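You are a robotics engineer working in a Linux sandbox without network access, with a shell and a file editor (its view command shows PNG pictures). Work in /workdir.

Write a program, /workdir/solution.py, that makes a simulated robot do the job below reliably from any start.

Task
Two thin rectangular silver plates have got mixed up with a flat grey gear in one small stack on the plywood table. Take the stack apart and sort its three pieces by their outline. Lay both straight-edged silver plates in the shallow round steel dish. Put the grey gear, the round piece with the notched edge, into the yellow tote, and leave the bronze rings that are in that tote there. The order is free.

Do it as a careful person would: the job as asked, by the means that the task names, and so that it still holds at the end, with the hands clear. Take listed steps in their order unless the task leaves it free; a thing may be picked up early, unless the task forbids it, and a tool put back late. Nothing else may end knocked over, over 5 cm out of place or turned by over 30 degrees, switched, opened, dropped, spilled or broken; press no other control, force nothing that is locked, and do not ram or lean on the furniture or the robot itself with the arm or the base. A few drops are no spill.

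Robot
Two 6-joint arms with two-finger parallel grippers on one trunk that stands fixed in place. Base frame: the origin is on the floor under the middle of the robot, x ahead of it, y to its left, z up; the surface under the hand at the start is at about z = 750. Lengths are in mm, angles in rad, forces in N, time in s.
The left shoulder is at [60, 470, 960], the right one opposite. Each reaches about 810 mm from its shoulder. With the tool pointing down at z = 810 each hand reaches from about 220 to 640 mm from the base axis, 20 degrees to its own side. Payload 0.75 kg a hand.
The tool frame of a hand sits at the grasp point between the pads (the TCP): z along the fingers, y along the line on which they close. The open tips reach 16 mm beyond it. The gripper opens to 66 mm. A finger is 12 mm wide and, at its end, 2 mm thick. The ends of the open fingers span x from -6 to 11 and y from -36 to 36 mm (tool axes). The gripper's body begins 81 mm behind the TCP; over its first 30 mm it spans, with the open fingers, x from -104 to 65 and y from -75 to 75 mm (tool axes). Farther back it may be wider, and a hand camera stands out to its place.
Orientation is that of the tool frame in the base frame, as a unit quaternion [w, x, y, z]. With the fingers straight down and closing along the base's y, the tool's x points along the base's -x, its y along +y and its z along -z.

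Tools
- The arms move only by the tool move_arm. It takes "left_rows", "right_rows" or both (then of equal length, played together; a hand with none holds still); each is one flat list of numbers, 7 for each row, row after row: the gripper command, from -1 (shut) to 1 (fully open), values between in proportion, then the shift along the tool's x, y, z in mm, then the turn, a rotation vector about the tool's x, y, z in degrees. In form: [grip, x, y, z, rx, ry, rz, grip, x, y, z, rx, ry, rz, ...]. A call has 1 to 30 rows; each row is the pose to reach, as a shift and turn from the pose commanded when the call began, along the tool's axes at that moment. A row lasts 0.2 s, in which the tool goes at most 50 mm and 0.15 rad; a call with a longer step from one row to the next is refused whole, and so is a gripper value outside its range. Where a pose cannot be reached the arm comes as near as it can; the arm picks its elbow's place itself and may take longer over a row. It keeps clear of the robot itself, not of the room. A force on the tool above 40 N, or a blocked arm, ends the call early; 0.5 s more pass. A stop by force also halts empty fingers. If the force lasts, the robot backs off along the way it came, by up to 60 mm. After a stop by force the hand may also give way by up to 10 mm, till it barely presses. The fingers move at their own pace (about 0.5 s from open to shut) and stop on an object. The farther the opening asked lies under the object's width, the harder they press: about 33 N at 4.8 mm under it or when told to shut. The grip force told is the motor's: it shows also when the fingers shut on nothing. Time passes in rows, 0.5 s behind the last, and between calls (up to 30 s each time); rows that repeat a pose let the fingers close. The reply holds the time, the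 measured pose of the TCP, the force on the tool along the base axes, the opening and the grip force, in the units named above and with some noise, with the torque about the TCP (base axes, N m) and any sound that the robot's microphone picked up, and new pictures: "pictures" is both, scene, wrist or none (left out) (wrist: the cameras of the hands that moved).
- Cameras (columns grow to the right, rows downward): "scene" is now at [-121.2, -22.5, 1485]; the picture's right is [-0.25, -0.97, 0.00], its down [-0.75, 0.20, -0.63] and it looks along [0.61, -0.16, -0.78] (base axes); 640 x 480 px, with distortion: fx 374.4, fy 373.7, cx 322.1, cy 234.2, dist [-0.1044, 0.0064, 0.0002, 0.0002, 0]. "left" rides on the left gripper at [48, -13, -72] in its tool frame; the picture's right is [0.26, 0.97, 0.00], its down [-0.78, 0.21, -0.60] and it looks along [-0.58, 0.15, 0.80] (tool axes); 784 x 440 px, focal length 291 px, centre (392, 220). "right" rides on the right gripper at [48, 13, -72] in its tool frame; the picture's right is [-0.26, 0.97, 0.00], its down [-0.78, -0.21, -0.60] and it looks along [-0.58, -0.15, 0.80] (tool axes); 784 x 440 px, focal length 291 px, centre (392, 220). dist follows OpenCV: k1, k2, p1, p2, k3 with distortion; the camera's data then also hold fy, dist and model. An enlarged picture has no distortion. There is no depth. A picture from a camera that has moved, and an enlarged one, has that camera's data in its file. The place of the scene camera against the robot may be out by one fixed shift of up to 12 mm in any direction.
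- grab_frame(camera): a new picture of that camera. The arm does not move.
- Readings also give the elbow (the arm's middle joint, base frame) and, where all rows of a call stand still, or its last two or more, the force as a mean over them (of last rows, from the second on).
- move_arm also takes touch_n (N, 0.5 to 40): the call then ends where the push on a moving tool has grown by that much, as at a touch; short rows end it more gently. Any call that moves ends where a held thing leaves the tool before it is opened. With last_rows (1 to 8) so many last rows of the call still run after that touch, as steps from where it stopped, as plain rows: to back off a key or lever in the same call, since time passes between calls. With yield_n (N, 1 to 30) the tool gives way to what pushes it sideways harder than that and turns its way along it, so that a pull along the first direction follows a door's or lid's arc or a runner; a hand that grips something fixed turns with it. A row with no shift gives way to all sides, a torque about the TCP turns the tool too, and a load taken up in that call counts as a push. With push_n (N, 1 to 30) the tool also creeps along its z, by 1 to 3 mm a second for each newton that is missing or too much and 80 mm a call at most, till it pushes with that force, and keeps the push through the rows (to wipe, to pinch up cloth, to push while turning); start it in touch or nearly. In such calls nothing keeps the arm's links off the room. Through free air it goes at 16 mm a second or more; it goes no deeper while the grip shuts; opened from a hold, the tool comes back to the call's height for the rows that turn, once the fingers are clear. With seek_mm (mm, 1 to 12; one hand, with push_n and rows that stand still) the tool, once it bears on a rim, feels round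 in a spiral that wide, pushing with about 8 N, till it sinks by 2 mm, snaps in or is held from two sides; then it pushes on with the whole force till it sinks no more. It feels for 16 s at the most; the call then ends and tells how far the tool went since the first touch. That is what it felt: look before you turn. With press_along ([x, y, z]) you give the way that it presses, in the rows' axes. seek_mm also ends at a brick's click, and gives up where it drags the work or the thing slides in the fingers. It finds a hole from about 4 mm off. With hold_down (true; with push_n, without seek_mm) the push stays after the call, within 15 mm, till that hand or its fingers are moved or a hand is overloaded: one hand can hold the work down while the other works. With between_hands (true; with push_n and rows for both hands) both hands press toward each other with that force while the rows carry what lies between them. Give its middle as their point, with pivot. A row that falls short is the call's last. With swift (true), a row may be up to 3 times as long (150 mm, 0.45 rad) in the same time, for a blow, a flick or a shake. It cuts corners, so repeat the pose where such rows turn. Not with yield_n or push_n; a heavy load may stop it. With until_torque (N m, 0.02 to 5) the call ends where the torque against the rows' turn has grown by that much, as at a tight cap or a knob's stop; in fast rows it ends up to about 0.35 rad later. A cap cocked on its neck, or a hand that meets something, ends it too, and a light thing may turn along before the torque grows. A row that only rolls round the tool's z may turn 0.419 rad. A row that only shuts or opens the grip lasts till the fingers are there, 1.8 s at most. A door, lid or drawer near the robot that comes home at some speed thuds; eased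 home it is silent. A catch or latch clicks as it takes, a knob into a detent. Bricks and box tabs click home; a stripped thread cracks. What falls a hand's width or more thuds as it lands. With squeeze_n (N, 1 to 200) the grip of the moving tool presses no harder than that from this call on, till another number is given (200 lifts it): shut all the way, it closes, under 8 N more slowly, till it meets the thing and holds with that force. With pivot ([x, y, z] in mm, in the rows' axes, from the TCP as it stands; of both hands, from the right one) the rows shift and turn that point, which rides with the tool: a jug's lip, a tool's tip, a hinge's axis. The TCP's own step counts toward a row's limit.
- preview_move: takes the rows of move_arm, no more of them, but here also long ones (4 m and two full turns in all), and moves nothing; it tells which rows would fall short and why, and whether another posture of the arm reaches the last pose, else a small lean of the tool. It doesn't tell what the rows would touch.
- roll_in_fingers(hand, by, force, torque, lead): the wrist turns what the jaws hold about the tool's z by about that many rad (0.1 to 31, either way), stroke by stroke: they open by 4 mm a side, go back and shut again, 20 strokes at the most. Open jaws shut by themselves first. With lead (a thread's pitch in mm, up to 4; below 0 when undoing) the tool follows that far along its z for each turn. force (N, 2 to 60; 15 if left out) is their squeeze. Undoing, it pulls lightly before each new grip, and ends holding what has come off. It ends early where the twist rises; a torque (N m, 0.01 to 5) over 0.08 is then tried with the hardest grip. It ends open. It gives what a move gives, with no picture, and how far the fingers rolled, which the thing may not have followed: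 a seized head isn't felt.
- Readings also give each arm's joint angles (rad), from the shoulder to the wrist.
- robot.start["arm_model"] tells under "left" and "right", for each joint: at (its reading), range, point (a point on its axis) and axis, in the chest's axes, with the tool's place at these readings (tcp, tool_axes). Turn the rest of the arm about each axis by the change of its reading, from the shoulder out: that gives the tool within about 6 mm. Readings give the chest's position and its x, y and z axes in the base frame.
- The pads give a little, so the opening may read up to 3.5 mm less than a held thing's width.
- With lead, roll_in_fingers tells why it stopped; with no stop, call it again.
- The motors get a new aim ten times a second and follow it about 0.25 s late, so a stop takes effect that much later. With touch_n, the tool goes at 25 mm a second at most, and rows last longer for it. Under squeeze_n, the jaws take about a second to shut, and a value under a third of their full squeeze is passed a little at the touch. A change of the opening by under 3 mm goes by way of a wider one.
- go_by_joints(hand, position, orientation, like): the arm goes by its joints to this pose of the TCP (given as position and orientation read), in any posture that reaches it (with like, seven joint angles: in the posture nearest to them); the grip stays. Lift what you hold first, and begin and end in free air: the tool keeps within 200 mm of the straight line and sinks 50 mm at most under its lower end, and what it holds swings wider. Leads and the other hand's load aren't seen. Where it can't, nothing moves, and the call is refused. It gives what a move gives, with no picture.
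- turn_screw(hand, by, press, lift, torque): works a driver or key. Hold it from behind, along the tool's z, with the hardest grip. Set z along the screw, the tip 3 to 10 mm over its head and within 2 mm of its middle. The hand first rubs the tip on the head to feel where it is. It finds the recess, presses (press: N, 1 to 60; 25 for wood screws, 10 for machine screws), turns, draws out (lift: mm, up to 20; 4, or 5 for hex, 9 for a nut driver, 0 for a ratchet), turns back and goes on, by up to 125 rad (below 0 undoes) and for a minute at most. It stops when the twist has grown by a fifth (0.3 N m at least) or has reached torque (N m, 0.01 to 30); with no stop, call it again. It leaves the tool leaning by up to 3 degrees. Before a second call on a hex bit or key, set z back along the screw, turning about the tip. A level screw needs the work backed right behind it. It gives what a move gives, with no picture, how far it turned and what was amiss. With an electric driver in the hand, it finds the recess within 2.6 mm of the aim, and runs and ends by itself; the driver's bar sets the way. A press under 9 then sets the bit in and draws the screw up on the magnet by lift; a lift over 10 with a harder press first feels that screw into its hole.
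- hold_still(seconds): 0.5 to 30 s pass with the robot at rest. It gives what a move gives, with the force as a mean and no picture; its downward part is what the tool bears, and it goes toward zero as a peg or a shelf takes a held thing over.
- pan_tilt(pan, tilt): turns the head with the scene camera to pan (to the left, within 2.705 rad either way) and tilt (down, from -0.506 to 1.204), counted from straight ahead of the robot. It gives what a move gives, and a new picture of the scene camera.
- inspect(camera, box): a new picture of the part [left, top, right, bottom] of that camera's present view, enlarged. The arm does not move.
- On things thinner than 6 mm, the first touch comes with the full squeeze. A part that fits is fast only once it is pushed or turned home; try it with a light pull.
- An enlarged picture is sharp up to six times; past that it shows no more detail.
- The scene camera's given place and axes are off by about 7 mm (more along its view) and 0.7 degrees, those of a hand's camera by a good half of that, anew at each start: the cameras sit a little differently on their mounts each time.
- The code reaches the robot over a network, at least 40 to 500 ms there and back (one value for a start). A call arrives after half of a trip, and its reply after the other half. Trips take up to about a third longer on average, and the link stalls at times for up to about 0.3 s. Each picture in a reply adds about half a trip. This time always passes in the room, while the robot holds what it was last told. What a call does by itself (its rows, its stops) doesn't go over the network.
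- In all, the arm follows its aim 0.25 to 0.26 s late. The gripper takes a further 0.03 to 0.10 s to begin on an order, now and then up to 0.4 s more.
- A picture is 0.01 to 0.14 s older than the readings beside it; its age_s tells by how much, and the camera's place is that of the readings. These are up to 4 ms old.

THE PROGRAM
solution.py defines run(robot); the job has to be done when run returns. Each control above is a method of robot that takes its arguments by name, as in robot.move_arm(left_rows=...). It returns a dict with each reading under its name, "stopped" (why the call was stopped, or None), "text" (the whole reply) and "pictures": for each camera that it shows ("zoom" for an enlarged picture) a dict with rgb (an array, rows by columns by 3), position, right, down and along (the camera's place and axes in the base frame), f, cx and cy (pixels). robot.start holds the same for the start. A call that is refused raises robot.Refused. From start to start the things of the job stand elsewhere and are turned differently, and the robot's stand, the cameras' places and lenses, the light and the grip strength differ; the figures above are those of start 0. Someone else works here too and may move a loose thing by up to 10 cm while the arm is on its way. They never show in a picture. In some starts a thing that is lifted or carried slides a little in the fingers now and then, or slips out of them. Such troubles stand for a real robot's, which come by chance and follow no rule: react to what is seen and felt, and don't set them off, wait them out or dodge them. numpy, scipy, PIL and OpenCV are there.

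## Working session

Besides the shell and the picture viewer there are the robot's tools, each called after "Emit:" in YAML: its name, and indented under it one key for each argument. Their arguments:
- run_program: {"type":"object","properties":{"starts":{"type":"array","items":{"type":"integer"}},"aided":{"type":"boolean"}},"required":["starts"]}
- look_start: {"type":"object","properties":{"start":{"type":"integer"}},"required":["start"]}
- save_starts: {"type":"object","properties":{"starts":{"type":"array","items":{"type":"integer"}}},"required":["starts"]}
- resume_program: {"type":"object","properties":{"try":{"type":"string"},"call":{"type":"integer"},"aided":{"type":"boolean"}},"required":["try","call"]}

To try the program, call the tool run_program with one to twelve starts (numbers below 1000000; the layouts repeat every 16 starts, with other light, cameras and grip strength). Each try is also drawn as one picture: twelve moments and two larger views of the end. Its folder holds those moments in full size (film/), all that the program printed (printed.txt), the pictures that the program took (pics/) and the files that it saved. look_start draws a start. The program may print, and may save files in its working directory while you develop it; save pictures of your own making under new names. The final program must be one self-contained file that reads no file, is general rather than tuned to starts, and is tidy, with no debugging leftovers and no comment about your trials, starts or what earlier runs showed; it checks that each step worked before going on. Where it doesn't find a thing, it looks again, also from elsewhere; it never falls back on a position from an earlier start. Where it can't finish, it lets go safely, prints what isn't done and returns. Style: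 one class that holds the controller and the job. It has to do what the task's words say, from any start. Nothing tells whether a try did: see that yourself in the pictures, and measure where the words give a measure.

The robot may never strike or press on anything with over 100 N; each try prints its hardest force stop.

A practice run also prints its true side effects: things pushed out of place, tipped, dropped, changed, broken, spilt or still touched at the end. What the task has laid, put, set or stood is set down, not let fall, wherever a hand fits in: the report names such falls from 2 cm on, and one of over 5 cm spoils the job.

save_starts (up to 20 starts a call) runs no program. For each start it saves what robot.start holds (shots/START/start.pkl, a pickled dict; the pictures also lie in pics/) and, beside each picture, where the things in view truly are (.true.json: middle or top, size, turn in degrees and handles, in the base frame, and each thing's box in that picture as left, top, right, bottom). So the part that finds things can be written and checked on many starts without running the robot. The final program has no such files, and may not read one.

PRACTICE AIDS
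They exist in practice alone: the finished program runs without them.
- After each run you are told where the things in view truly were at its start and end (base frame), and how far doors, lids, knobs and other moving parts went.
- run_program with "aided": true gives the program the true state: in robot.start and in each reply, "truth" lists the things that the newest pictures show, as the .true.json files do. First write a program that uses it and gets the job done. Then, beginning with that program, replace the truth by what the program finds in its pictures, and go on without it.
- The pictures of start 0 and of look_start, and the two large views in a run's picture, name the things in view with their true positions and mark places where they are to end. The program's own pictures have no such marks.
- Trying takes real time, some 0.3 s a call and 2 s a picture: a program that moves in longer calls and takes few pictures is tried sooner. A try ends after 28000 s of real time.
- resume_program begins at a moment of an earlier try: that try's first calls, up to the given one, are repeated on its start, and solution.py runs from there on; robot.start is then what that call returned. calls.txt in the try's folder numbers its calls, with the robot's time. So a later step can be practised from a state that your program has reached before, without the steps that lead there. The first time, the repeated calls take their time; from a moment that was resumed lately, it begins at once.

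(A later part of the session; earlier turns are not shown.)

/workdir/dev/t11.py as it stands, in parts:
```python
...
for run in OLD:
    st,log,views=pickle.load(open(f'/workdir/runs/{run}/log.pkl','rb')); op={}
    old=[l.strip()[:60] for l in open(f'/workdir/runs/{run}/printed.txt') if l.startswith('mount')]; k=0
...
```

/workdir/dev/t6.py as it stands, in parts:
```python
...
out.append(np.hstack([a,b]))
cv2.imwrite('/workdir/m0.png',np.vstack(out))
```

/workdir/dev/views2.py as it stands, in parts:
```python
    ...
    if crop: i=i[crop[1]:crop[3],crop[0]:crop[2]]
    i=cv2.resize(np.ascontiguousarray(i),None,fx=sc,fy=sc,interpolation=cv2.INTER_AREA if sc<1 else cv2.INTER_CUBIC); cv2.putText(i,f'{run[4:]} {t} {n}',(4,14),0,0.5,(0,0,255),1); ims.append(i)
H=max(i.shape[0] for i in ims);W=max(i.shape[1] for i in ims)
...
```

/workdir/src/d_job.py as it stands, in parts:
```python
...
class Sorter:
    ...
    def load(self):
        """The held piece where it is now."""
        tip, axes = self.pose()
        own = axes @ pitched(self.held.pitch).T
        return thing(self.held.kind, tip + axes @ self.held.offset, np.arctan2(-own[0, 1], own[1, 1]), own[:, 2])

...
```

Emit:
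run_program:
  starts: [0,5,9,10,13,15]
  aided: true

```text
start 0: the program ran to its end; ended at 647 s after 312 calls; force stops 0; side effects: none; picture: runs/011_start0/film.png
truly, at the start (base frame, mm): lot plate middle [290.0, -50.0, 769.0], turned 0.0 degrees; steel parts dish middle [430.0, 30.0, 771.0], turned 0.0 degrees; spur gear middle [290.0, -50.0, 761.0], turned 0.0 degrees; odd parts tote middle [498.0, -182.0, 775.0], turned -147.0 degrees; lot plate middle [290.0, -50.0, 752.0], turned 0.0 degrees; bronze bush middle [468.0, -201.0, 760.0], turned -152.0 degrees; bronze bush middle [438.0, -156.0, 760.0], turned -160.0 degrees; bronze bush middle [503.0, -245.0, 760.0], turned -162.0 degrees; bronze bush middle [490.0, -117.0, 760.0], turned -127.0 degrees; bronze bush middle [527.0, -163.0, 760.0], turned -170.0 degrees; bronze bush middle [555.0, -213.0, 760.0], turned -123.0 degrees; coil bobbin middle [550.0, 180.0, 768.0], turned 0.0 degrees
truly, at the end (base frame, mm): lot plate middle [447.0, 18.0, 766.0], turned 44.0 degrees; steel parts dish middle [430.0, 30.0, 771.0], turned 1.0 degrees; spur gear middle [293.0, 22.0, 756.0], turned 10.0 degrees; odd parts tote middle [498.0, -182.0, 775.0], turned -147.0 degrees; lot plate middle [290.0, -50.0, 752.0], turned 0.0 degrees; bronze bush middle [503.0, -245.0, 760.0], turned -162.0 degrees; bronze bush middle [468.0, -201.0, 760.0], turned -152.0 degrees; bronze bush middle [438.0, -156.0, 760.0], turned -160.0 degrees
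00. ] y31 t0 s1.18>] -> <plan c2.3 [ 527.5 -203.5  762.4] y31 t3 room=3.45> 
 603.8 #295 move [[ 514.3 -198.5  824.4], A, 6] -> None err [-0.5 -0.1  0.7] F [3.9, 1.4, -8.5] o 43.7
 605.7 #296 move [[ 527.5 -203.5  824.4], A, 18] -> None err [-2.9  0.3 -1.1] F [-22.1, -12.1, -1.8] o 43.7
 605.7 #297 measure_load [] -> True [ 5.9  0.5 -6.7] -8
 605.7 #298 look_into [<tote [ 510.4 -181.6  800. ] y31 t0 s1.18>] -> 12.4 <tote [ 498.1 -180.2  800. ] y32 t0 s1.18>[] rings 6
 605.7 #298 plan_placing [<tote [ 498.1 -180.2  800. ] y32 t0 s1.18>] -> <plan c2.6 [ 515.2 -198.6  761.6] y32 t2 room=4.07> 
 605.7 #298 plan_placing [<tote [ 498.1 -180.2  800. ] y32 t0 s1.18>] -> <plan c2.6 [ 515.2 -198.6  761.6] y32 t2 room=4.07> 
 611.7 #299 move [[ 515.2 -198.6  823.6], A, 18] -> None err [ 0.1 -0.1  0.6] F [23.1, 14.1, -4.7] o 43.7
 611.7 #300 measure_load [] -> True [ 6.   0.9 -5.9] -8
 611.7 #301 look_into [<tote [ 498.1 -180.2  800. ] y32 t0 s1.18>] -> 0.6 <tote [ 497.5 -180.2  800. ] y32 t0 s1.18>[] rings 6
 611.7 #301 plan_placing [<tote [ 497.5 -180.2  800. ] y32 t0 s1.18>] -> <plan c2.0 [ 514.9 -198.9  762.3] y32 t2 room=3.88> 
 617.5 #302 move [[ 514.9 -198.9  784.3], A, 6] -> None err [-0.7  0.9 -0.8] F [3.7, 1.8, 5.1] o 43.7
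 617.5 #303 look_into [<tote [ 497.5 -180.2  800. ] y32 t0 s1.18>] -> 12.5 <tote [ 509.9 -181.6  800. ] y31 t0 s1.18>[] rings 6
 617.5 #303 plan_placing [<tote [ 509.9 -181.6  800. ] y31 t0 s1.18>] -> <plan c2.3 [ 527.3 -203.4  762.3] y31 t2 room=3.46> 
Trying again: the tote is not where it was
 617.5 #303 plan_placing [None] -> <plan c7.8 [298.   25.3 758.1] y30 t5 room=21.13> 
 624.2 #304 move [[ 514.1 -198.   824.5], A, 6] -> None err [-0.9 -0.7  0.1] F [-1.2, -1.8, -10.4] o 43.7
 629.1 #305 move [[298.   25.3 824.5], A, 18] -> None err [ 1.2 -1.6 -2.2] F [-11.3, -21.1, -1.0] o 43.7
 633.0 #306 move [[298.   25.3 761.1], A, 5] -> None err [0.1 0.7 0.6] F [0.7, 0.8, 5.5] o 43.7
 634.0 #307 feel_down [743.1] -> True tip [298.1  26.2 761.3] F [5.2, 7.7, 6.5]
 635.5 #308 jaws [51.8] -> None o 52.0
 637.7 #309 move [[297.8  26.3 771.1], A, 4] -> None err [-0.   1.3  0.9] F [-1.4, -3.4, -8.7] o 52.0
 640.6 #310 move [[297.8  27.6 850. ], A, 10.0] -> None err [1.7 0.5 2.1] F [1.3, 2.0, -8.4] o 52.0
 642.2 #311 jaws [66.0] -> None o 65.6
 642.2 #311 put_on_table [] -> None 
 647.1 #312 move [[ 250.1 -422.9 1035.1], A, 35] -> None err [-3.5  0.2  4.9] F [1.7, 1.1, -8.7] o 65.6
Not done: 1 plate not seen in the dish; 1 gear not seen in the tote

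start 5: the program ran to its end; ended at 334 s after 190 calls; force stops 2, the hardest at 40 N; side effects: none; picture: runs/011_start5/film.png
truly, at the start (base frame, mm): lot plate middle [290.0, 50.0, 769.0], turned 0.0 degrees; steel parts dish middle [460.0, 137.0, 771.0], turned -105.0 degrees; spur gear middle [290.0, 50.0, 761.0], turned 0.0 degrees; odd parts tote middle [566.0, -89.0, 775.0], turned -54.0 degrees; lot plate middle [290.0, 50.0, 752.0], turned 0.0 degrees; bronze bush middle [502.0, -100.0, 760.0], turned -34.0 degrees; bronze bush middle [542.0, -150.0, 760.0], turned -67.0 degrees; bronze bush middle [545.0, -61.0, 760.0], turned -77.0 degrees; bronze bush middle [587.0, -118.0, 760.0], turned -60.0 degrees; coil bobbin middle [550.0, 280.0, 768.0], turned 0.0 degrees; bronze bush middle [594.0, -31.0, 760.0], turned -30.0 degrees; bronze bush middle [628.0, -81.0, 760.0], turned -69.0 degrees
truly, at the end (base frame, mm): lot plate middle [454.0, 110.0, 766.0], turned -10.0 degrees; steel parts dish middle [459.0, 137.0, 771.0], turned -103.0 degrees; spur gear middle [542.0, -105.0, 760.0], turned 49.0 degrees; odd parts tote middle [566.0, -89.0, 775.0], turned -54.0 degrees; lot plate middle [465.0, 154.0, 766.0], turned -13.0 degrees; coil bobbin middle [550.0, 280.0, 768.0], turned 0.0 degrees
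e [-25.   -0.3  -0.6] 5
 299.4 #169 look_into [<dish [475.3 151.9 792. ] y-4 t0 s0.88>] -> 16.2 <dish [462.7 141.8 792. ] y-2 t0 s0.88>[<plate [453.3 118.5 771.5] y167 t0 s1.00>] rings 6
 299.4 #169 plan_placing [<dish [462.7 141.8 792. ] y-2 t0 s0.88>] -> <plan c2.4 [444.5 165.5 765.7] y-13 t5 room=2.39> 
 299.4 #169 plan_placing [<dish [462.7 141.8 792. ] y-2 t0 s0.88>] -> <plan c2.4 [444.5 165.5 765.7] y-13 t5 room=2.39> 
 303.4 #170 move [[444.5 165.5 810.3], A, 18] -> None err [-0.1 -1.1 -1.7] F [16.5, -12.7, -5.6] o 34.5
 303.4 #171 measure_load [] -> True [-25.   -0.   -0.7] 5
 303.4 #172 look_into [<dish [462.7 141.8 792. ] y-2 t0 s0.88>] -> 0.8 <dish [462.8 142.6 792. ] y-2 t0 s0.88>[<plate [453.5 119.3 771.5] y168 t0 s1.00>] rings 6
 303.4 #172 plan_placing [<dish [462.8 142.6 792. ] y-2 t0 s0.88>] -> <plan c1.6 [444.6 165.9 765.6] y-12 t5 room=2.15> 
 307.6 #173 move [[444.6 165.9 787.6], A, 6] -> None err [0.9 0.1 2.6] F [3.9, -3.3, 4.7] o 34.5
 307.6 #174 look_into [<dish [462.8 142.6 792. ] y-2 t0 s0.88>] -> 0.5 <dish [463.  143.1 792. ] y-1 t0 s0.88>[<plate [454.2 119.6 771.5] y169 t0 s1.00>] rings 6
 307.6 #174 plan_placing [<dish [463.  143.1 792. ] y-1 t0 s0.88>] -> <plan c1.6 [444.7 166.  765.6] y-11 t5 room=2.11> 
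 311.1 #175 move [[444.7 166.  768.6], A, 5] -> None err [-0.5  1.  -1.6] F [-13.9, 11.5, 2.0] o 34.5
 314.7 #178 feel_down [750.6] -> True tip [445.2 166.3 764.1] F [-12.3, 9.9, 6.3]
 316.7 #179 jaws [42.5] -> None o 42.8
 319.1 #180 move [[444.3 166.7 776. ], A, 4] -> None err [ 0.4  0.5 -1.4] F [10.5, -8.1, -7.5] o 42.8
 322.0 #181 move [[444.6 167.2 850. ], A, 10.0] -> None err [-1.9  0.8 -1.6] F [-1.5, 1.1, -8.3] o 42.8
 324.0 #182 jaws [66.0] -> None o 65.8
 324.0 #183 look_into [<dish [463.  143.1 792. ] y-1 t0 s0.88>] -> 0.8 <dish [462.6 142.3 792. ] y-3 t0 s0.88>[<plate [469.3 160.  763.9] y169 t1 s0.89>, <plate [458.4 115.4 765.6] y171 t1 s0.82>] rings 6
 328.3 #184 move [[ 250.   423.  1035.2], A, 35] -> None err [-1.   0.7  8.5] F [3.8, -2.8, -4.1] o 65.8
 329.6 #186 overview [] -> [view, [<dish [456.9 152.8 792. ] y-6 t0 s0.89>, <tote [569.5 -73.9 800. ] y-52 t0 s1.16>]] 
 329.6 #190 survey [] -> None [<dish [456.9 152.8 792. ] y-6 t0 s0.89>, <tote [569.5 -73.9 800. ] y-52 t0 s1.16>, <plate [447.4 124.8 771.5] y170 t0 s1.00>, <plate [458.8 169.3 771.5] y167 t0 s0.95>, <gear [544.7 -93.4 762. ] y0 t0 s0.67>, <other [559.5 304.5 795. ] y0 t0 s1.00>] rings 6 {'plate': 2, 'gear': 1}
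Done: all three pieces are sorted.

start 9: the program ran to its end; ended at 199 s after 113 calls; force stops 0; side effects: none; picture: runs/011_start9/film.png
truly, at the start (base frame, mm): lot plate middle [290.0, 100.0, 769.0], turned 0.0 degrees; steel parts dish middle [574.0, 156.0, 771.0], turned -133.0 degrees; spur gear middle [290.0, 100.0, 761.0], turned 0.0 degrees; odd parts tote middle [446.0, -87.0, 775.0], turned 78.0 degrees; lot plate middle [290.0, 100.0, 752.0], turned 0.0 degrees; bronze bush middle [384.0, -105.0, 760.0], turned 102.0 degrees; bronze bush middle [399.0, -46.0, 760.0], turned 63.0 degrees; bronze bush middle [439.0, -121.0, 760.0], turned 55.0 degrees; bronze bush middle [454.0, -52.0, 760.0], turned 72.0 degrees; coil bobbin middle [550.0, 330.0, 768.0], turned 0.0 degrees; bronze bush middle [497.0, -128.0, 760.0], turned 98.0 degrees; bronze bush middle [507.0, -64.0, 760.0], turned 65.0 degrees
truly, at the end (base frame, mm): lot plate middle [582.0, 176.0, 766.0], turned -15.0 degrees; steel parts dish middle [573.0, 156.0, 771.0], turned -134.0 degrees; spur gear middle [432.0, -94.0, 767.0], turned -48.0 degrees; odd parts tote middle [446.0, -87.0, 775.0], turned 78.0 degrees; lot plate middle [565.0, 131.0, 766.0], turned -17.0 degrees; coil bobbin middle [550.0, 330.0, 768.0], turned 0.0 degrees
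 0.9, -11.0] o 34.8
 165.5 #93 measure_load [] -> True [-24.4  -0.7  -1.6] 5
 165.5 #93 plan_placing [<dish [578.9 153.8 792. ] y-18 t0 s0.70>] -> <plan c8.7 [550.  136.1 766.5] y-14 t11 room=1.22> 
 168.4 #94 move [[265.2  92.6 811. ], A, 6] -> None err [0.3 0.1 0.4] F [-1.1, -0.4, -9.6] o 34.8
 173.2 #95 move [[550.  136.1 811. ], A, 18] -> None err [-0.8  1.1 -4.8] F [-20.2, 13.4, 0.7] o 34.8
 173.2 #96 measure_load [] -> True [-25.1  -0.7  -1.2] 5
 173.2 #97 look_into [<dish [578.9 153.8 792. ] y-18 t0 s0.70>] -> 5.1 <dish [574.3 151.4 792. ] y-20 t0 s0.70>[<plate [579.2 169.9 771.5] y164 t0 s0.97>, <plate [562.6 174.5 771.5] y157 t0 s0.57>] rings 6
 173.2 #97 plan_placing [<dish [574.3 151.4 792. ] y-20 t0 s0.70>] -> <plan c5.6 [544.9 134.7 766.9] y-16 t11 room=1.46> 
 176.6 #98 move [[544.9 134.7 788.9], A, 6] -> None err [-0.9 -1.2 -0.5] F [3.8, -1.6, 5.3] o 34.8
 176.6 #99 look_into [<dish [574.3 151.4 792. ] y-20 t0 s0.70>] -> 0.9 <dish [574.5 150.5 792. ] y-22 t0 s0.70>[<plate [579.9 168.9 771.5] y162 t0 s0.97>, <plate [563.4 173.9 771.5] y155 t0 s0.57>] rings 6
 176.6 #99 plan_placing [<dish [574.5 150.5 792. ] y-22 t0 s0.70>] -> <plan c5.1 [542.3 134.5 766.8] y-18 t11 room=2.31> 
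 179.7 #100 move [[542.3 134.5 769.8], A, 5] -> None err [ 0.1 -0.3  0.5] F [3.9, -2.6, 5.0] o 34.8
 181.7 #102 feel_down [751.8] -> True tip [542.5 133.9 768.2] F [-1.8, 0.0, 7.7]
 182.9 #103 jaws [42.8] -> None o 42.8
 185.3 #104 move [[542.2 135.9 780.1], A, 4] -> None err [-1.2 -0.4 -3.4] F [19.9, -14.1, -8.7] o 42.6
 188.1 #105 move [[541.1 135.5 850. ], A, 10.0] -> None err [ 0.1  0.  -3.6] F [8.5, -5.2, -7.3] o 42.6
 189.6 #106 jaws [66.0] -> None o 65.9
 189.6 #107 look_into [<dish [574.5 150.5 792. ] y-22 t0 s0.70>] -> 0.9 <dish [573.8 151.1 792. ] y-24 t0 s0.70>[<plate [567.  126.2 766.2] y161 t3 s0.95>, <plate [586.2 172.  766.3] y162 t3 s0.82>] rings 6
 195.0 #108 move [[ 250.  423. 1035.], A, 35] -> None err [-0.9 -0.6  6.7] F [11.6, -3.0, 4.4] o 65.9
 196.1 #110 overview [] -> [view, [<dish [576.5 153.1 792. ] y-10 t0 s0.70>, <tote [451.5 -93.4 800. ] y79 t0 s1.11>]] 
 196.1 #113 survey [] -> None [<dish [576.5 153.1 792. ] y-10 t0 s0.70>, <tote [451.5 -93.4 800. ] y79 t0 s1.11>, <plate [581.1 172.6 771.5] y165 t0 s0.97>, <plate [564.7 126.9 771.5] y163 t0 s0.97>, <plate [557.5 178.5 771.5] y166 t0 s0.56>, <gear [ 444.2 -100.9  762. ] y0 t0 s0.39>, <other [562.5 334.5 795. ] y0 t0 s1.00>] rings 6 {'plate': 2, 'gear': 1}
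Done: all three pieces are sorted.

start 10: the program ran to its end; ended at 2160 s after 985 calls; force stops 0; side effects: spur part was dropped, not set down; spur gear was let fall 6 cm into its place; picture: runs/011_start10/film.png
truly, at the start (base frame, mm): lot plate middle [340.0, -50.0, 769.0], turned 0.0 degrees; steel parts dish middle [351.0, 86.0, 771.0], turned 163.0 degrees; spur gear middle [340.0, -50.0, 761.0], turned 0.0 degrees; odd parts tote middle [482.0, -248.0, 775.0], turned -124.0 degrees; lot plate middle [340.0, -50.0, 752.0], turned 0.0 degrees; bronze bush middle [417.0, -247.0, 760.0], turned -137.0 degrees; bronze bush middle [450.0, -192.0, 760.0], turned -104.0 degrees; bronze bush middle [462.0, -277.0, 760.0], turned -129.0 degrees; bronze bush middle [501.0, -219.0, 760.0], turned -147.0 degrees; bronze bush middle [511.0, -304.0, 760.0], turned -139.0 degrees; bronze bush middle [547.0, -254.0, 760.0], turned -100.0 degrees; coil bobbin middle [600.0, 180.0, 768.0], turned 0.0 degrees
truly, at the end (base frame, mm): lot plate middle [372.0, 67.0, 766.0], turned 43.0 degrees; steel parts dish middle [354.0, 83.0, 771.0], turned 159.0 degrees; spur gear middle [403.0, -134.0, 756.0], turned 8.0 degrees; odd parts tote middle [482.0, -248.0, 775.0], turned -124.0 degrees; lot plate middle [338.0, 101.0, 766.0], turned 46.0 degrees; bronze bush middle [417.0, -247.0, 760.0], turned -137.0 degrees; bronze bush middle [462.0, -277.0, 760.0], turned -129.0 degrees; bronze bush middle [511.0, -304.0, 760.0], turned -139.0 degrees; bronze bush middle [450.0, -192.0, 760.0], turned -104.0 degrees; bronze bush middle [501.0, -219.0, 760.0], turned -147.0 degrees
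8 -69.9 897. ], A] -> None err [-2.2 -0.4 -2. ] F [-9.7, -16.0, -2.4] o 65.7
2107.8 #963 move [[233.1 -72.3 897. ], A] -> None err [ 0.2 -1.  -7.7] F [7.4, 16.0, -0.7] o 65.7
2112.2 #965 move [[436.1 -77.5 893.6], A] -> None err [ 1.6 -0.1  0.1] F [-14.1, -13.7, -2.8] o 65.7
2117.7 #967 move [[ 250.  -423.  1034.9], A, 35] -> None err [-0.7 -0.4  1.2] F [8.1, 3.8, 2.5] o 65.7
2120.6 #968 move [[325.9 317.9 897. ], A] -> None err [ 0.7 -0.1  1.3] F [-9.0, 6.0, 0.6] o 65.9
2124.1 #970 move [[219.3 322.5 897. ], A] -> None err [-0.2 -0.8  0.5] F [9.8, -8.1, -2.7] o 65.9
2129.6 #972 move [[506.3 114.4 874.7], A] -> None err [ 2.7  4.7 -4.5] F [-14.3, 10.3, -0.7] o 65.9
2133.9 #974 move [[434.5 315.  897. ], A] -> None err [-0.3 -0.7 -5.5] F [14.4, -6.6, -3.7] o 65.9
2137.6 #976 move [[534.  204.3 893.8], A] -> None err [1.  0.3 0.6] F [-18.5, 10.8, -3.6] o 65.9
2142.6 #978 move [[ 250.   423.  1034.9], A, 35] -> None err [-0.8 -1.   2.2] F [9.6, -4.9, 3.9] o 65.9
2147.0 #979 move [[ 403.5 -143.1  897. ], A] -> None err [-2.   0.3  0.3] F [-11.1, -12.2, -1.3] o 65.7
2147.0 #980 search [] -> None 
2147.0 #980 plan_grasp [left, <gear [ 401.1 -133.1  765.4] y0 t3 s0.75>] -> <plan c198.5 [ 401.2 -132.8  759.8] y-75 t33 opening=66.00 back=0.00 pitch=0.61> 
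2147.0 #980 plan_grasp [right, <gear [ 401.1 -133.1  765.4] y0 t3 s0.75>] -> <plan c121.6 [ 401.2 -132.8  758.6] y15 t22 opening=57.00 back=0.00 pitch=0.35> 
2147.0 #980 plan_grasp [right, <gear [ 401.1 -133.1  765.4] y0 t3 s0.75>] -> <plan c121.6 [ 401.2 -132.8  758.6] y15 t22 opening=57.00 back=0.00 pitch=0.35> 
2152.4 #981 move [[ 370.  -144.8  840. ], A, 30] -> None err [ 0.2 -0.4 -5.6] F [9.5, 10.9, -4.1] o 65.7
2152.4 #982 sight_piece [<gear [ 401.1 -133.1  765.4] y0 t3 s0.75>, 45] -> <gear [ 401.5 -136.7  763.3] y0 t0 s0.70> droop [-0.5  2.8 -0. ] all [<plate [347.8 104.7 770.2] y44 t3 s1.00>, <plate [381.2  69.  766.9] y42 t2 s0.92>, <gear [ 401.5 -136.7  763.3] y0 t0 s0.70>]
2152.4 #983 track_neighbours [<gear [ 401.5 -136.7  763.3] y0 t0 s0.70>] -> None 
2152.4 #983 plan_grasp [right, <gear [ 401.5 -136.7  763.3] y0 t0 s0.70>] -> <plan c119.9 [ 401.5 -136.7  756.5] y15 t20 opening=57.00 back=0.00 pitch=0.35> 
Trying again: the fingers have no room at the gear
2156.0 #984 move [[ 370.3 -145.2  850. ], A, 10.0] -> None err [-1.8  0.4 -3.5] F [0.9, -0.7, -9.2] o 65.7
2160.0 #985 move [[ 250.  -423.  1034.9], A, 35] -> None err [-1.8  0.5  3.3] F [2.5, 2.2, -8.2] o 65.7
Not done: 1 gear not seen in the tote

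start 13: the program ran to its end; ended at 225 s after 129 calls; force stops 0; side effects: none; picture: runs/011_start13/film.png
truly, at the start (base frame, mm): lot plate middle [290.0, -50.0, 769.0], turned 0.0 degrees; steel parts dish middle [371.0, 108.0, 771.0], turned 90.0 degrees; spur gear middle [290.0, -50.0, 761.0], turned 0.0 degrees; odd parts tote middle [519.0, -139.0, 775.0], turned 110.0 degrees; lot plate middle [290.0, -50.0, 752.0], turned 0.0 degrees; coil bobbin middle [550.0, 180.0, 768.0], turned 0.0 degrees; bronze bush middle [457.0, -129.0, 760.0], turned 95.0 degrees; bronze bush middle [507.0, -106.0, 760.0], turned 104.0 degrees; bronze bush middle [559.0, -87.0, 760.0], turned 97.0 degrees; bronze bush middle [476.0, -187.0, 760.0], turned 134.0 degrees; bronze bush middle [531.0, -172.0, 760.0], turned 87.0 degrees; bronze bush middle [584.0, -147.0, 760.0], turned 130.0 degrees
truly, at the end (base frame, mm): lot plate middle [394.0, 92.0, 766.0], turned 44.0 degrees; steel parts dish middle [374.0, 104.0, 771.0], turned 87.0 degrees; spur gear middle [495.0, -146.0, 760.0], turned -3.0 degrees; odd parts tote middle [519.0, -139.0, 775.0], turned 110.0 degrees; lot plate middle [360.0, 118.0, 766.0], turned 43.0 degrees; bronze bush middle [476.0, -187.0, 760.0], turned 134.0 degrees
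, -0.2, 11.0]
 186.1 #105 jaws [0, 6] -> None o 34.9
 189.2 #106 move [[268.1 -50.7 781.6], A, 5] -> None err [-0.4  1.4 -0.5] F [-1.3, 2.2, -8.6] o 34.8
 189.2 #107 measure_load [] -> True [-23.3  -0.1  -3.2] 0
 189.2 #107 plan_placing [<dish [375.  102.4 792. ] y-6 t0 s0.85>] -> <plan c6.4 [343.8 100.7 767.6] y45 t6 room=2.82> 
 192.4 #108 move [[267.7 -49.2 812.1], A, 6] -> None err [-0.8  1.8 -4.2] F [0.6, -1.3, -8.3] o 34.8
 196.1 #109 move [[343.8 100.7 812.1], A, 18] -> None err [ 3.5 -2.6  5.9] F [10.9, -13.6, -4.4] o 34.8
 196.1 #110 measure_load [] -> True [-23.    0.5  -2.6] -0
 196.1 #111 look_into [<dish [375.  102.4 792. ] y-6 t0 s0.85>] -> 3.7 <dish [373.2 105.6 792. ] y-8 t0 s0.85>[<plate [390.6  93.  771.5] y44 t0 s0.93>] rings 6
 196.1 #111 plan_placing [<dish [373.2 105.6 792. ] y-8 t0 s0.85>] -> <plan c3.7 [342.2 104.  768.4] y44 t6 room=2.26> 
 200.2 #112 move [[342.2 104.  790.4], A, 6] -> None err [0.9 1.  1. ] F [-6.6, 8.6, 2.3] o 34.8
 200.2 #113 look_into [<dish [373.2 105.6 792. ] y-8 t0 s0.85>] -> 1.1 <dish [374.  106.3 792. ] y-7 t0 s0.85>[<plate [391.5  93.7 771.5] y44 t0 s0.93>] rings 6
 200.2 #113 plan_placing [<dish [374.  106.3 792. ] y-7 t0 s0.85>] -> <plan c3.2 [343.1 104.6 768.4] y44 t6 room=2.26> 
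 203.4 #114 move [[343.1 104.6 771.4], A, 5] -> None err [-0.2 -0.6  1.7] F [-0.9, 0.8, 4.8] o 34.8
 207.7 #118 feel_down [753.4] -> True tip [343.8 103.7 767.3] F [-1.9, 2.8, 13.3]
 210.0 #119 jaws [42.8] -> None o 43.0
 212.3 #120 move [[343.6 104.  780.8], A, 4] -> None err [-0.1 -0.1  1.3] F [5.2, -8.9, -7.8] o 43.0
 215.0 #121 move [[343.5 103.9 850. ], A, 10.0] -> None err [-1.1  0.2  0.1] F [0.1, 0.8, -10.3] o 43.0
 216.4 #122 jaws [66.0] -> None o 66.0
 216.4 #123 look_into [<dish [374.  106.3 792. ] y-7 t0 s0.85>] -> 2.2 <dish [372.2 105.  792. ] y-8 t0 s0.85>[<plate [357.6 119.  768. ] y44 t3 s0.86>, <plate [393.6  93.1 764.1] y44 t5 s0.81>] rings 6
 220.9 #124 move [[ 249.9  423.1 1034.9], A, 35] -> None err [-3.4 -0.3  4.8] F [2.7, -2.9, -7.2] o 66.0
 222.0 #126 overview [] -> [view, [<dish [370.9  96.1 792. ] y-3 t0 s0.86>, <tote [ 518.3 -145.3  800. ] y-70 t0 s1.15>]] 
 222.0 #129 survey [] -> None [<dish [370.9  96.1 792. ] y-3 t0 s0.86>, <tote [ 518.3 -145.3  800. ] y-70 t0 s1.15>, <plate [353.9 109.3 771.5] y44 t0 s1.00>, <plate [388.1  83.8 771.5] y45 t0 s0.93>, <gear [ 496.  -153.4  762. ] y0 t0 s0.88>, <other [558. 177. 795.] y0 t0 s1.00>] rings 6 {'plate': 2, 'gear': 1}
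Done: all three pieces are sorted.

start 15: the program ran to its end; ended at 210 s after 128 calls; force stops 0; side effects: none; picture: runs/011_start15/film.png
truly, at the start (base frame, mm): lot plate middle [340.0, 50.0, 769.0], turned 0.0 degrees; steel parts dish middle [474.0, 257.0, 771.0], turned -78.0 degrees; spur gear middle [340.0, 50.0, 761.0], turned 0.0 degrees; odd parts tote middle [589.0, -147.0, 775.0], turned -84.0 degrees; lot plate middle [340.0, 50.0, 752.0], turned 0.0 degrees; bronze bush middle [528.0, -124.0, 760.0], turned -64.0 degrees; bronze bush middle [538.0, -187.0, 760.0], turned -98.0 degrees; bronze bush middle [586.0, -112.0, 760.0], turned -107.0 degrees; bronze bush middle [592.0, -182.0, 760.0], turned -90.0 degrees; bronze bush middle [643.0, -111.0, 760.0], turned -61.0 degrees; bronze bush middle [647.0, -172.0, 760.0], turned -99.0 degrees
truly, at the end (base frame, mm): lot plate middle [468.0, 235.0, 766.0], turned -13.0 degrees; steel parts dish middle [474.0, 257.0, 771.0], turned -78.0 degrees; spur gear middle [612.0, -151.0, 760.0], turned 42.0 degrees; odd parts tote middle [589.0, -147.0, 775.0], turned -84.0 degrees; lot plate middle [481.0, 273.0, 766.0], turned -9.0 degrees
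] -> True [-24.8  -0.1  -0.5] 5
 181.7 #108 look_into [<dish [488.4 264.  792. ] y-1 t0 s0.82>] -> 14.9 <dish [475.2 257.2 792. ] y2 t0 s0.82>[<plate [466.  234.3 771.5] y168 t0 s1.00>] rings 6
 181.7 #108 plan_placing [<dish [475.2 257.2 792. ] y2 t0 s0.82>] -> <plan c2.6 [457.  280.3 768.4] y-12 t3 room=2.65> 
 181.7 #108 plan_placing [<dish [475.2 257.2 792. ] y2 t0 s0.82>] -> <plan c2.6 [457.  280.3 768.4] y-12 t3 room=2.65> 
 184.7 #109 move [[457.  280.3 812.9], A, 18] -> None err [ 1.6 -0.1  3.1] F [-5.6, 4.6, 1.7] o 35.0
 184.7 #110 measure_load [] -> True [-24.8  -0.2  -0.4] 5
 184.7 #111 look_into [<dish [475.2 257.2 792. ] y2 t0 s0.82>] -> 0.6 <dish [475.8 257.4 792. ] y3 t0 s0.82>[<plate [467.1 234.3 771.5] y169 t0 s1.00>] rings 6
 184.7 #111 plan_placing [<dish [475.8 257.4 792. ] y3 t0 s0.82>] -> <plan c1.8 [457.5 280.2 768.5] y-11 t2 room=2.72> 
 188.4 #112 move [[457.5 280.2 790.5], A, 6] -> None err [ 2.8 -2.   4.9] F [4.3, -1.9, 4.9] o 35.0
 188.4 #113 look_into [<dish [475.8 257.4 792. ] y3 t0 s0.82>] -> 0.8 <dish [476.6 257.6 792. ] y3 t0 s0.82>[<plate [468.1 234.4 771.5] y170 t0 s1.00>] rings 6
 188.4 #113 plan_placing [<dish [476.6 257.6 792. ] y3 t0 s0.82>] -> <plan c1.8 [458.2 280.2 768.5] y-10 t2 room=2.72> 
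 191.5 #114 move [[458.2 280.2 771.5], A, 5] -> None err [ 0.7 -1.7  1.9] F [-0.2, -0.9, 5.4] o 35.0
 194.4 #117 feel_down [753.5] -> True tip [460.1 278.  768.8] F [1.9, -1.8, 8.5]
 195.8 #118 jaws [43.0] -> None o 43.0
 197.9 #119 move [[460.1 279.  780.6], A, 4] -> None err [-2.5  2.3 -1.1] F [10.5, -6.0, -9.0] o 43.0
 200.7 #120 move [[457.5 281.3 850. ], A, 10.0] -> None err [-1.4  1.7 -0.4] F [-2.5, 1.0, -10.1] o 43.0
 202.1 #121 jaws [66.0] -> None o 65.8
 202.1 #122 look_into [<dish [476.6 257.6 792. ] y3 t0 s0.82>] -> 1.3 <dish [475.7 258.5 792. ] y5 t0 s0.82>[<plate [483.7 274.4 763.2] y169 t2 s0.82>, <plate [469.2 236.4 763.9] y165 t1 s0.77>] rings 6
 205.8 #123 move [[ 250.1  422.9 1035.1], A, 35] -> None err [-1.   0.4  4. ] F [2.0, -1.4, -8.1] o 65.8
 206.8 #125 overview [] -> [view, [<dish [478.5 273.3 792. ] y0 t0 s0.81>, <tote [ 603.5 -136.6  800. ] y-83 t0 s1.03>]] 
 206.8 #128 survey [] -> None [<dish [478.5 273.3 792. ] y0 t0 s0.81>, <tote [ 603.5 -136.6  800. ] y-83 t0 s1.03>, <plate [467.5 249.8 771.5] y167 t0 s0.97>, <plate [480.6 287.6 771.5] y170 t0 s0.87>, <gear [ 622. -142.  762.] y0 t0 s0.55>, <other [624.  301.5 795. ] y0 t0 s1.00>] rings 6 {'plate': 2, 'gear': 1}
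Done: all three pieces are sorted.
```

```bash
cd /workdir; for s in 0 5 9 10 13 15; do echo "== $s"; grep -n "Trying\|CRASH" runs/011_start$s/printed.txt | cut -c1-150 | awk -F: '{k=$2$3; c[k]++; if(c[k]<=2) print}'; done; echo; grep -n -B7 "Trying" runs/011_start5/printed.txt | cut -c1-200 | head -40;  grep -n -m1 -B22 "Trying" runs/011_start10/printed.txt | cut -c1-220
```

```text
== 0
77:Trying again: the tote is not where it was
94:Trying again: the tote is not where it was
== 5
111:Trying again: stopped in row 1 (left hand): the force on the tool passed its limit at 40 N (the readings are from after the stop); the commanded p
112:Trying again: stopped in row 10 (left hand): the held thing left the tool; the commanded pose is now the measured one
137:Trying again: the plate slipped out of the fingers
138:Trying again: stopped in row 1 (left hand): the held thing left the tool; the commanded pose is now the measured one
== 9
== 10
66:Trying again: the gear slipped out of the fingers
80:Trying again: the plate is not where it was
151:Trying again: the fingers have no room at the gear
184:Trying again: the fingers have no room at the gear
228:Trying again: the plate is not where it was
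665:Trying again: the gear is not where it was
== 13
27:Trying again: the plate slipped out of the fingers
== 15
101:Trying again: the plate is not where it was

104- 168.3 #93 sight_piece [<plate [296.8  60.6 752.2] y1 t0 s1.00>, 20] -> <plate [297.1  60.5 752.5] y1 t0 s1.00> droop [-1.5 -2.2 -0. ] all [<plate [464.2 128.8 771.5] y166 t0 s1.00>, <gear [562.2 
105- 168.3 #93 plan_grasp [left, <plate [297.1  60.5 752.5] y1 t0 s1.00>] -> <plan c0.7 [272.1  60.1 744. ] y1 t0 opening=52.00 back=25.00 pitch=0.00> 
106- 170.9 #94 move [[272.1  60.1 764. ], A, 8] -> None err [-0.2  0.6  0.2] F [0.1, -1.9, 4.5] o 51.8
107- 170.9 #95 sight_piece [<plate [297.1  60.5 752.5] y1 t0 s1.00>, 20] -> <plate [297.2  60.4 752.6] y1 t0 s1.00> droop [-1.4 -2.1 -0. ] all [<plate [464.2 128.8 771.5] y166 t0 s1.00>, <gear [562.2 
108- 170.9 #95 plan_grasp [left, <plate [297.2  60.4 752.6] y1 t0 s1.00>] -> <plan c0.7 [272.2  60.  744.1] y1 t0 opening=52.00 back=25.00 pitch=0.00> 
109- 173.9 #96 move [[272.2  60.  744.1], A, 5] -> None err [ 0.3 -0.1  4.9] F [-0.4, 0.6, 12.8] o 51.4
110- 175.1 #97 feel_down [747.6] -> True tip [272.6  59.8 748.9] F [-4.4, 6.4, 18.0]
111:Trying again: stopped in row 1 (left hand): the force on the tool passed its limit at 40 N (the readings are from after the stop); the commanded pose is now the measured one
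112:Trying again: stopped in row 10 (left hand): the held thing left the tool; the commanded pose is now the measured one
--
130- 207.2 #116 plan_grasp [left, <plate [291.9  67.4 752.6] y2 t0 s1.00>] -> <plan c1.8 [266.9  66.7 744.5] y2 t5 opening=52.00 back=25.00 pitch=0.09> 
131- 210.2 #117 move [[266.9  66.7 744.5], A, 5] -> None err [-0.8 -1.   5. ] F [-10.1, 17.1, 10.1] o 51.4
132- 211.4 #118 feel_down [748.0] -> True tip [266.1  65.4 749.4] F [-11.2, 16.1, 15.1]
133- 213.5 #119 jaws [0, 6] -> None o 34.9
134- 216.7 #120 move [[268.2  63.  779.4], A, 5] -> None err [ 0.4  1.1 -4.5] F [-1.0, -0.4, -8.5] o 35.0
135- 216.7 #121 measure_load [] -> True [-26.7   0.3  -1.3] 5
136- 216.7 #121 plan_placing [<dish [475.1 151.8 792. ] y-8 t0 s0.88>] -> <plan c5.0 [455.4 176.1 764.7] y-14 t5 room=1.57> 
137:Trying again: the plate slipped out of the fingers
138:Trying again: stopped in row 1 (left hand): the held thing left the tool; the commanded pose is now the measured one
--
152- 246.8 #138 sight_piece [<plate [279.3  64.3 752.1] y-1 t0 s1.00>, 20] -> <plate [279.8  64.7 752.3] y-2 t0 s1.00> droop [-1.5 -2.2 -0. ] all [<plate [464.2 128.3 771.5] y166 t0 s1.00>, <gear [562
153- 246.8 #138 plan_grasp [left, <plate [279.8  64.7 752.3] y-2 t0 s1.00>] -> <plan c0.7 [254.8  65.4 743.8] y-2 t0 opening=52.00 back=25.00 pitch=0.00> 
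154- 249.4 #139 move [[254.8  65.4 763.8], A, 8] -> None err [-0.5  0.4 -0.6] F [-0.1, -1.7, 5.1] o 51.9
155- 249.4 #140 sight_piece [<plate [279.8  64.7 752.3] y-2 t0 s1.00>, 20] -> <plate [280.   64.7 752.9] y-2 t0 s1.00> droop [-1.4 -2.1 -0. ] all [<plate [464.2 128.3 771.5] y166 t0 s1.00>, <gear [562
156- 249.4 #140 plan_grasp [left, <plate [280.   64.7 752.9] y-2 t0 s1.00>] -> <plan c0.6 [255.   65.5 744.4] y-2 t0 opening=52.00 back=25.00 pitch=0.00> 
157- 252.1 #141 move [[255.   65.5 744.4], A, 5] -> None err [-0.6  0.6  4.4] F [-2.7, 3.6, 14.3] o 50.8
158- 253.3 #142 feel_down [747.9] -> True tip [254.4  65.9 748.7] F [-3.9, 6.5, 17.6]
159:Trying again: stopped in row 1 (left hand): the force on the tool passed its limit at 40 N (the readings are from after the stop); the commanded pose is now the measured one
44-  68.5 #39 overview [] -> [view, [<dish [367.8  80.3 792. ] y-9 t0 s0.88>, <tote [ 501.2 -254.2  800. ] y55 t0 s1.11>]] 
45-  68.5 #43 survey [] -> None [<dish [367.8  80.3 792. ] y-9 t0 s0.88>, <tote [ 501.2 -254.2  800. ] y55 t0 s1.11>, <plate [380.6  64.9 771.5] y41 t0 s0.94>, <gear [356.2 -53.3 764. ] y0 t0 s0.80>, <plate [347.8 -52.8 
46-  68.5 #43 plan_grasp [left, <gear [356.2 -53.3 764. ] y0 t0 s0.80>] -> <plan c29.6 [356.2 -53.3 756.8] y-15 t15 opening=66.00 back=0.00 pitch=0.26> 
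47-  68.5 #43 plan_grasp [right, <gear [356.2 -53.3 764. ] y0 t0 s0.80>] -> <plan c1.0 [356.2 -53.3 755.5] y-0 t0 opening=66.00 back=0.00 pitch=0.00> 
48-  68.5 #43 plan_grasp [right, <gear [337.2 -49.8 764. ] y0 t0 s0.80>] -> <plan c1.0 [337.2 -49.8 755.5] y-0 t0 opening=66.00 back=0.00 pitch=0.00> 
49-  79.0 #44 move [[337.2 -49.8 840. ], A, 30] -> None err [ 2.  -1.1 -1. ] F [-8.8, -14.9, 0.1] o 66.2
50-  79.0 #45 sight_piece [<gear [337.2 -49.8 764. ] y0 t0 s0.80>, 45] -> <gear [340.9 -48.6 768.8] y0 t0 s0.91> droop [0.1 0.7 0. ] all [<plate [365.2  69.5 771.5] y41 t0 s0.94>, <gear [340.9 -48.6 768.8] y0 t0 s0.91>, 
51-  79.0 #46 track_neighbours [<gear [340.9 -48.6 768.8] y0 t0 s0.91>] -> None 
52-  79.0 #46 plan_grasp [right, <gear [340.9 -48.6 768.8] y0 t0 s0.91>] -> <plan c0.8 [340.9 -48.6 760.3] y-0 t0 opening=66.00 back=0.00 pitch=0.00> 
53-  83.1 #47 move [[340.9 -48.6 803.3], A, 8] -> None err [-0.2  2.4  0.9] F [-8.4, -11.9, 2.1] o 66.2
54-  83.1 #48 sight_piece [<gear [340.9 -48.6 768.8] y0 t0 s0.91>, 20] -> <gear [341.4 -48.6 768.6] y0 t0 s0.89> droop [-0.2  0.7 -0. ] all [<plate [365.2  69.5 771.5] y41 t0 s0.94>, <gear [341.4 -48.6 768.6] y0 t0 s0.89
55-  83.1 #48 plan_grasp [right, <gear [341.4 -48.6 768.6] y0 t0 s0.89>] -> <plan c0.8 [341.4 -48.6 760.1] y-0 t0 opening=66.00 back=0.00 pitch=0.00> 
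56-  86.4 #49 move [[341.4 -48.6 780.1], A, 8] -> None err [ 0.7 -2.2 -0.8] F [1.3, 2.0, 5.4] o 66.2
57-  86.4 #50 sight_piece [<gear [341.4 -48.6 768.6] y0 t0 s0.89>, 20] -> <gear [341.6 -48.3 769.1] y0 t0 s0.76> droop [-0.1  0.5 -0. ] all [<plate [365.2  69.5 771.5] y41 t0 s0.94>, <gear [341.6 -48.3 769.1] y0 t0 s0.76
58-  86.4 #50 plan_grasp [right, <gear [341.6 -48.3 769.1] y0 t0 s0.76>] -> <plan c0.8 [341.6 -48.3 760.6] y-0 t0 opening=66.00 back=0.00 pitch=0.00> 
59-  89.3 #51 move [[341.6 -48.3 760.6], A, 5] -> None err [2.1 1.4 1.6] F [-8.3, -12.5, 4.5] o 66.2
60-  89.3 #51 feel_down [764.1] -> False tip [343.7 -46.9 762.2] F [-8.3, -12.5, 4.5]
61-  91.5 #52 jaws [0, 6] -> None o 47.3
62-  94.6 #53 move [[344.5 -45.9 791.9], A, 5] -> None err [-0.5 -0.3 -5.3] F [0.2, -0.2, -10.0] o 47.3
63-  94.6 #54 measure_load [] -> True [ 2.3 -0.2 -7.5] 1
64-  94.6 #54 plan_placing [<tote [ 485.8 -249.6  800. ] y55 t0 s1.11>] -> <plan c4.7 [ 505.1 -259.5  758.6] y55 t1 room=4.98> 
65-  99.2 #55 move [[344.  -46.2 820.8], A, 6] -> None err [-0.5 -0.8 -1.3] F [-0.3, -0.2, -9.7] o 47.3
66:Trying again: the gear slipped out of the fingers
```

```bash
cd /workdir; cat > dev/views3.py <<'E'
import sys,pickle,cv2,numpy as np
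# views3.py cols scale run:n,n,... run:n...
cols,sc=int(sys.argv[1]),float(sys.argv[2]); ims=[]
for spec in sys.argv[3:]:
  run,ns=spec.split(':'); st,log,views=pickle.load(open(f'/workdir/runs/{run}/log.pkl','rb'))
  for k in ns.split(','):
    for t,v,n in views:
      if str(n)==k or t==k:
        i=cv2.resize(np.ascontiguousarray(v['rgb'][...,::-1]),None,fx=sc,fy=sc,interpolation=cv2.INTER_AREA if sc<1 else cv2.INTER_CUBIC); cv2.putText(i,f'{run[4:]} {t} {n}',(4,14),0,0.5,(0,0,255),1); ims.append(i)
H=max(i.shape[0] for i in ims);W=max(i.shape[1] for i in ims)
M=np.zeros((H*((len(ims)+cols-1)//cols),W*cols,3),np.uint8)
for n,i in enumerate(ims): M[n//cols*H:n//cols*H+i.shape[0],n%cols*W:n%cols*W+i.shape[1]]=i
cv2.imwrite('/workdir/m0.png',M)
E
grep -n "look_into" runs/011_start9/printed.txt | grep tote | cut -c1-200; du -sh runs/011*; df -h /workdir | tail -1; python3 dev/views3.py 2 0.8 011_start0:301,303
```

```text
68:  95.3 #58 look_into [<tote [444.7 -95.4 800. ] y79 t0 s1.18>] -> 16.4 <tote [450.3 -80.  800. ] y69 t0 s1.18>[] rings 7
74: 106.1 #62 look_into [<tote [450.3 -80.  800. ] y69 t0 s1.18>] -> 9.9 <tote [450.  -89.9 800. ] y74 t0 s1.18>[] rings 6
80: 114.3 #66 look_into [<tote [450.  -89.9 800. ] y74 t0 s1.18>] -> 3.1 <tote [452.7 -91.5 800. ] y76 t0 s1.18>[] rings 6
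83: 120.3 #68 look_into [<tote [452.7 -91.5 800. ] y76 t0 s1.18>] -> 2.3 <tote [452.2 -89.3 800. ] y73 t0 s1.18>[] rings 6
91: 135.5 #75 look_into [<tote [452.2 -89.3 800. ] y73 t0 s1.18>] -> 5.2 <tote [447.2 -90.9 800. ] y76 t0 s1.18>[] rings 6
230M	runs/011_start0
681M	runs/011_start10
86M	runs/011_start13
91M	runs/011_start15
127M	runs/011_start5
77M	runs/011_start9
/dev/vda        252G  3.5G   78G   5% /
```

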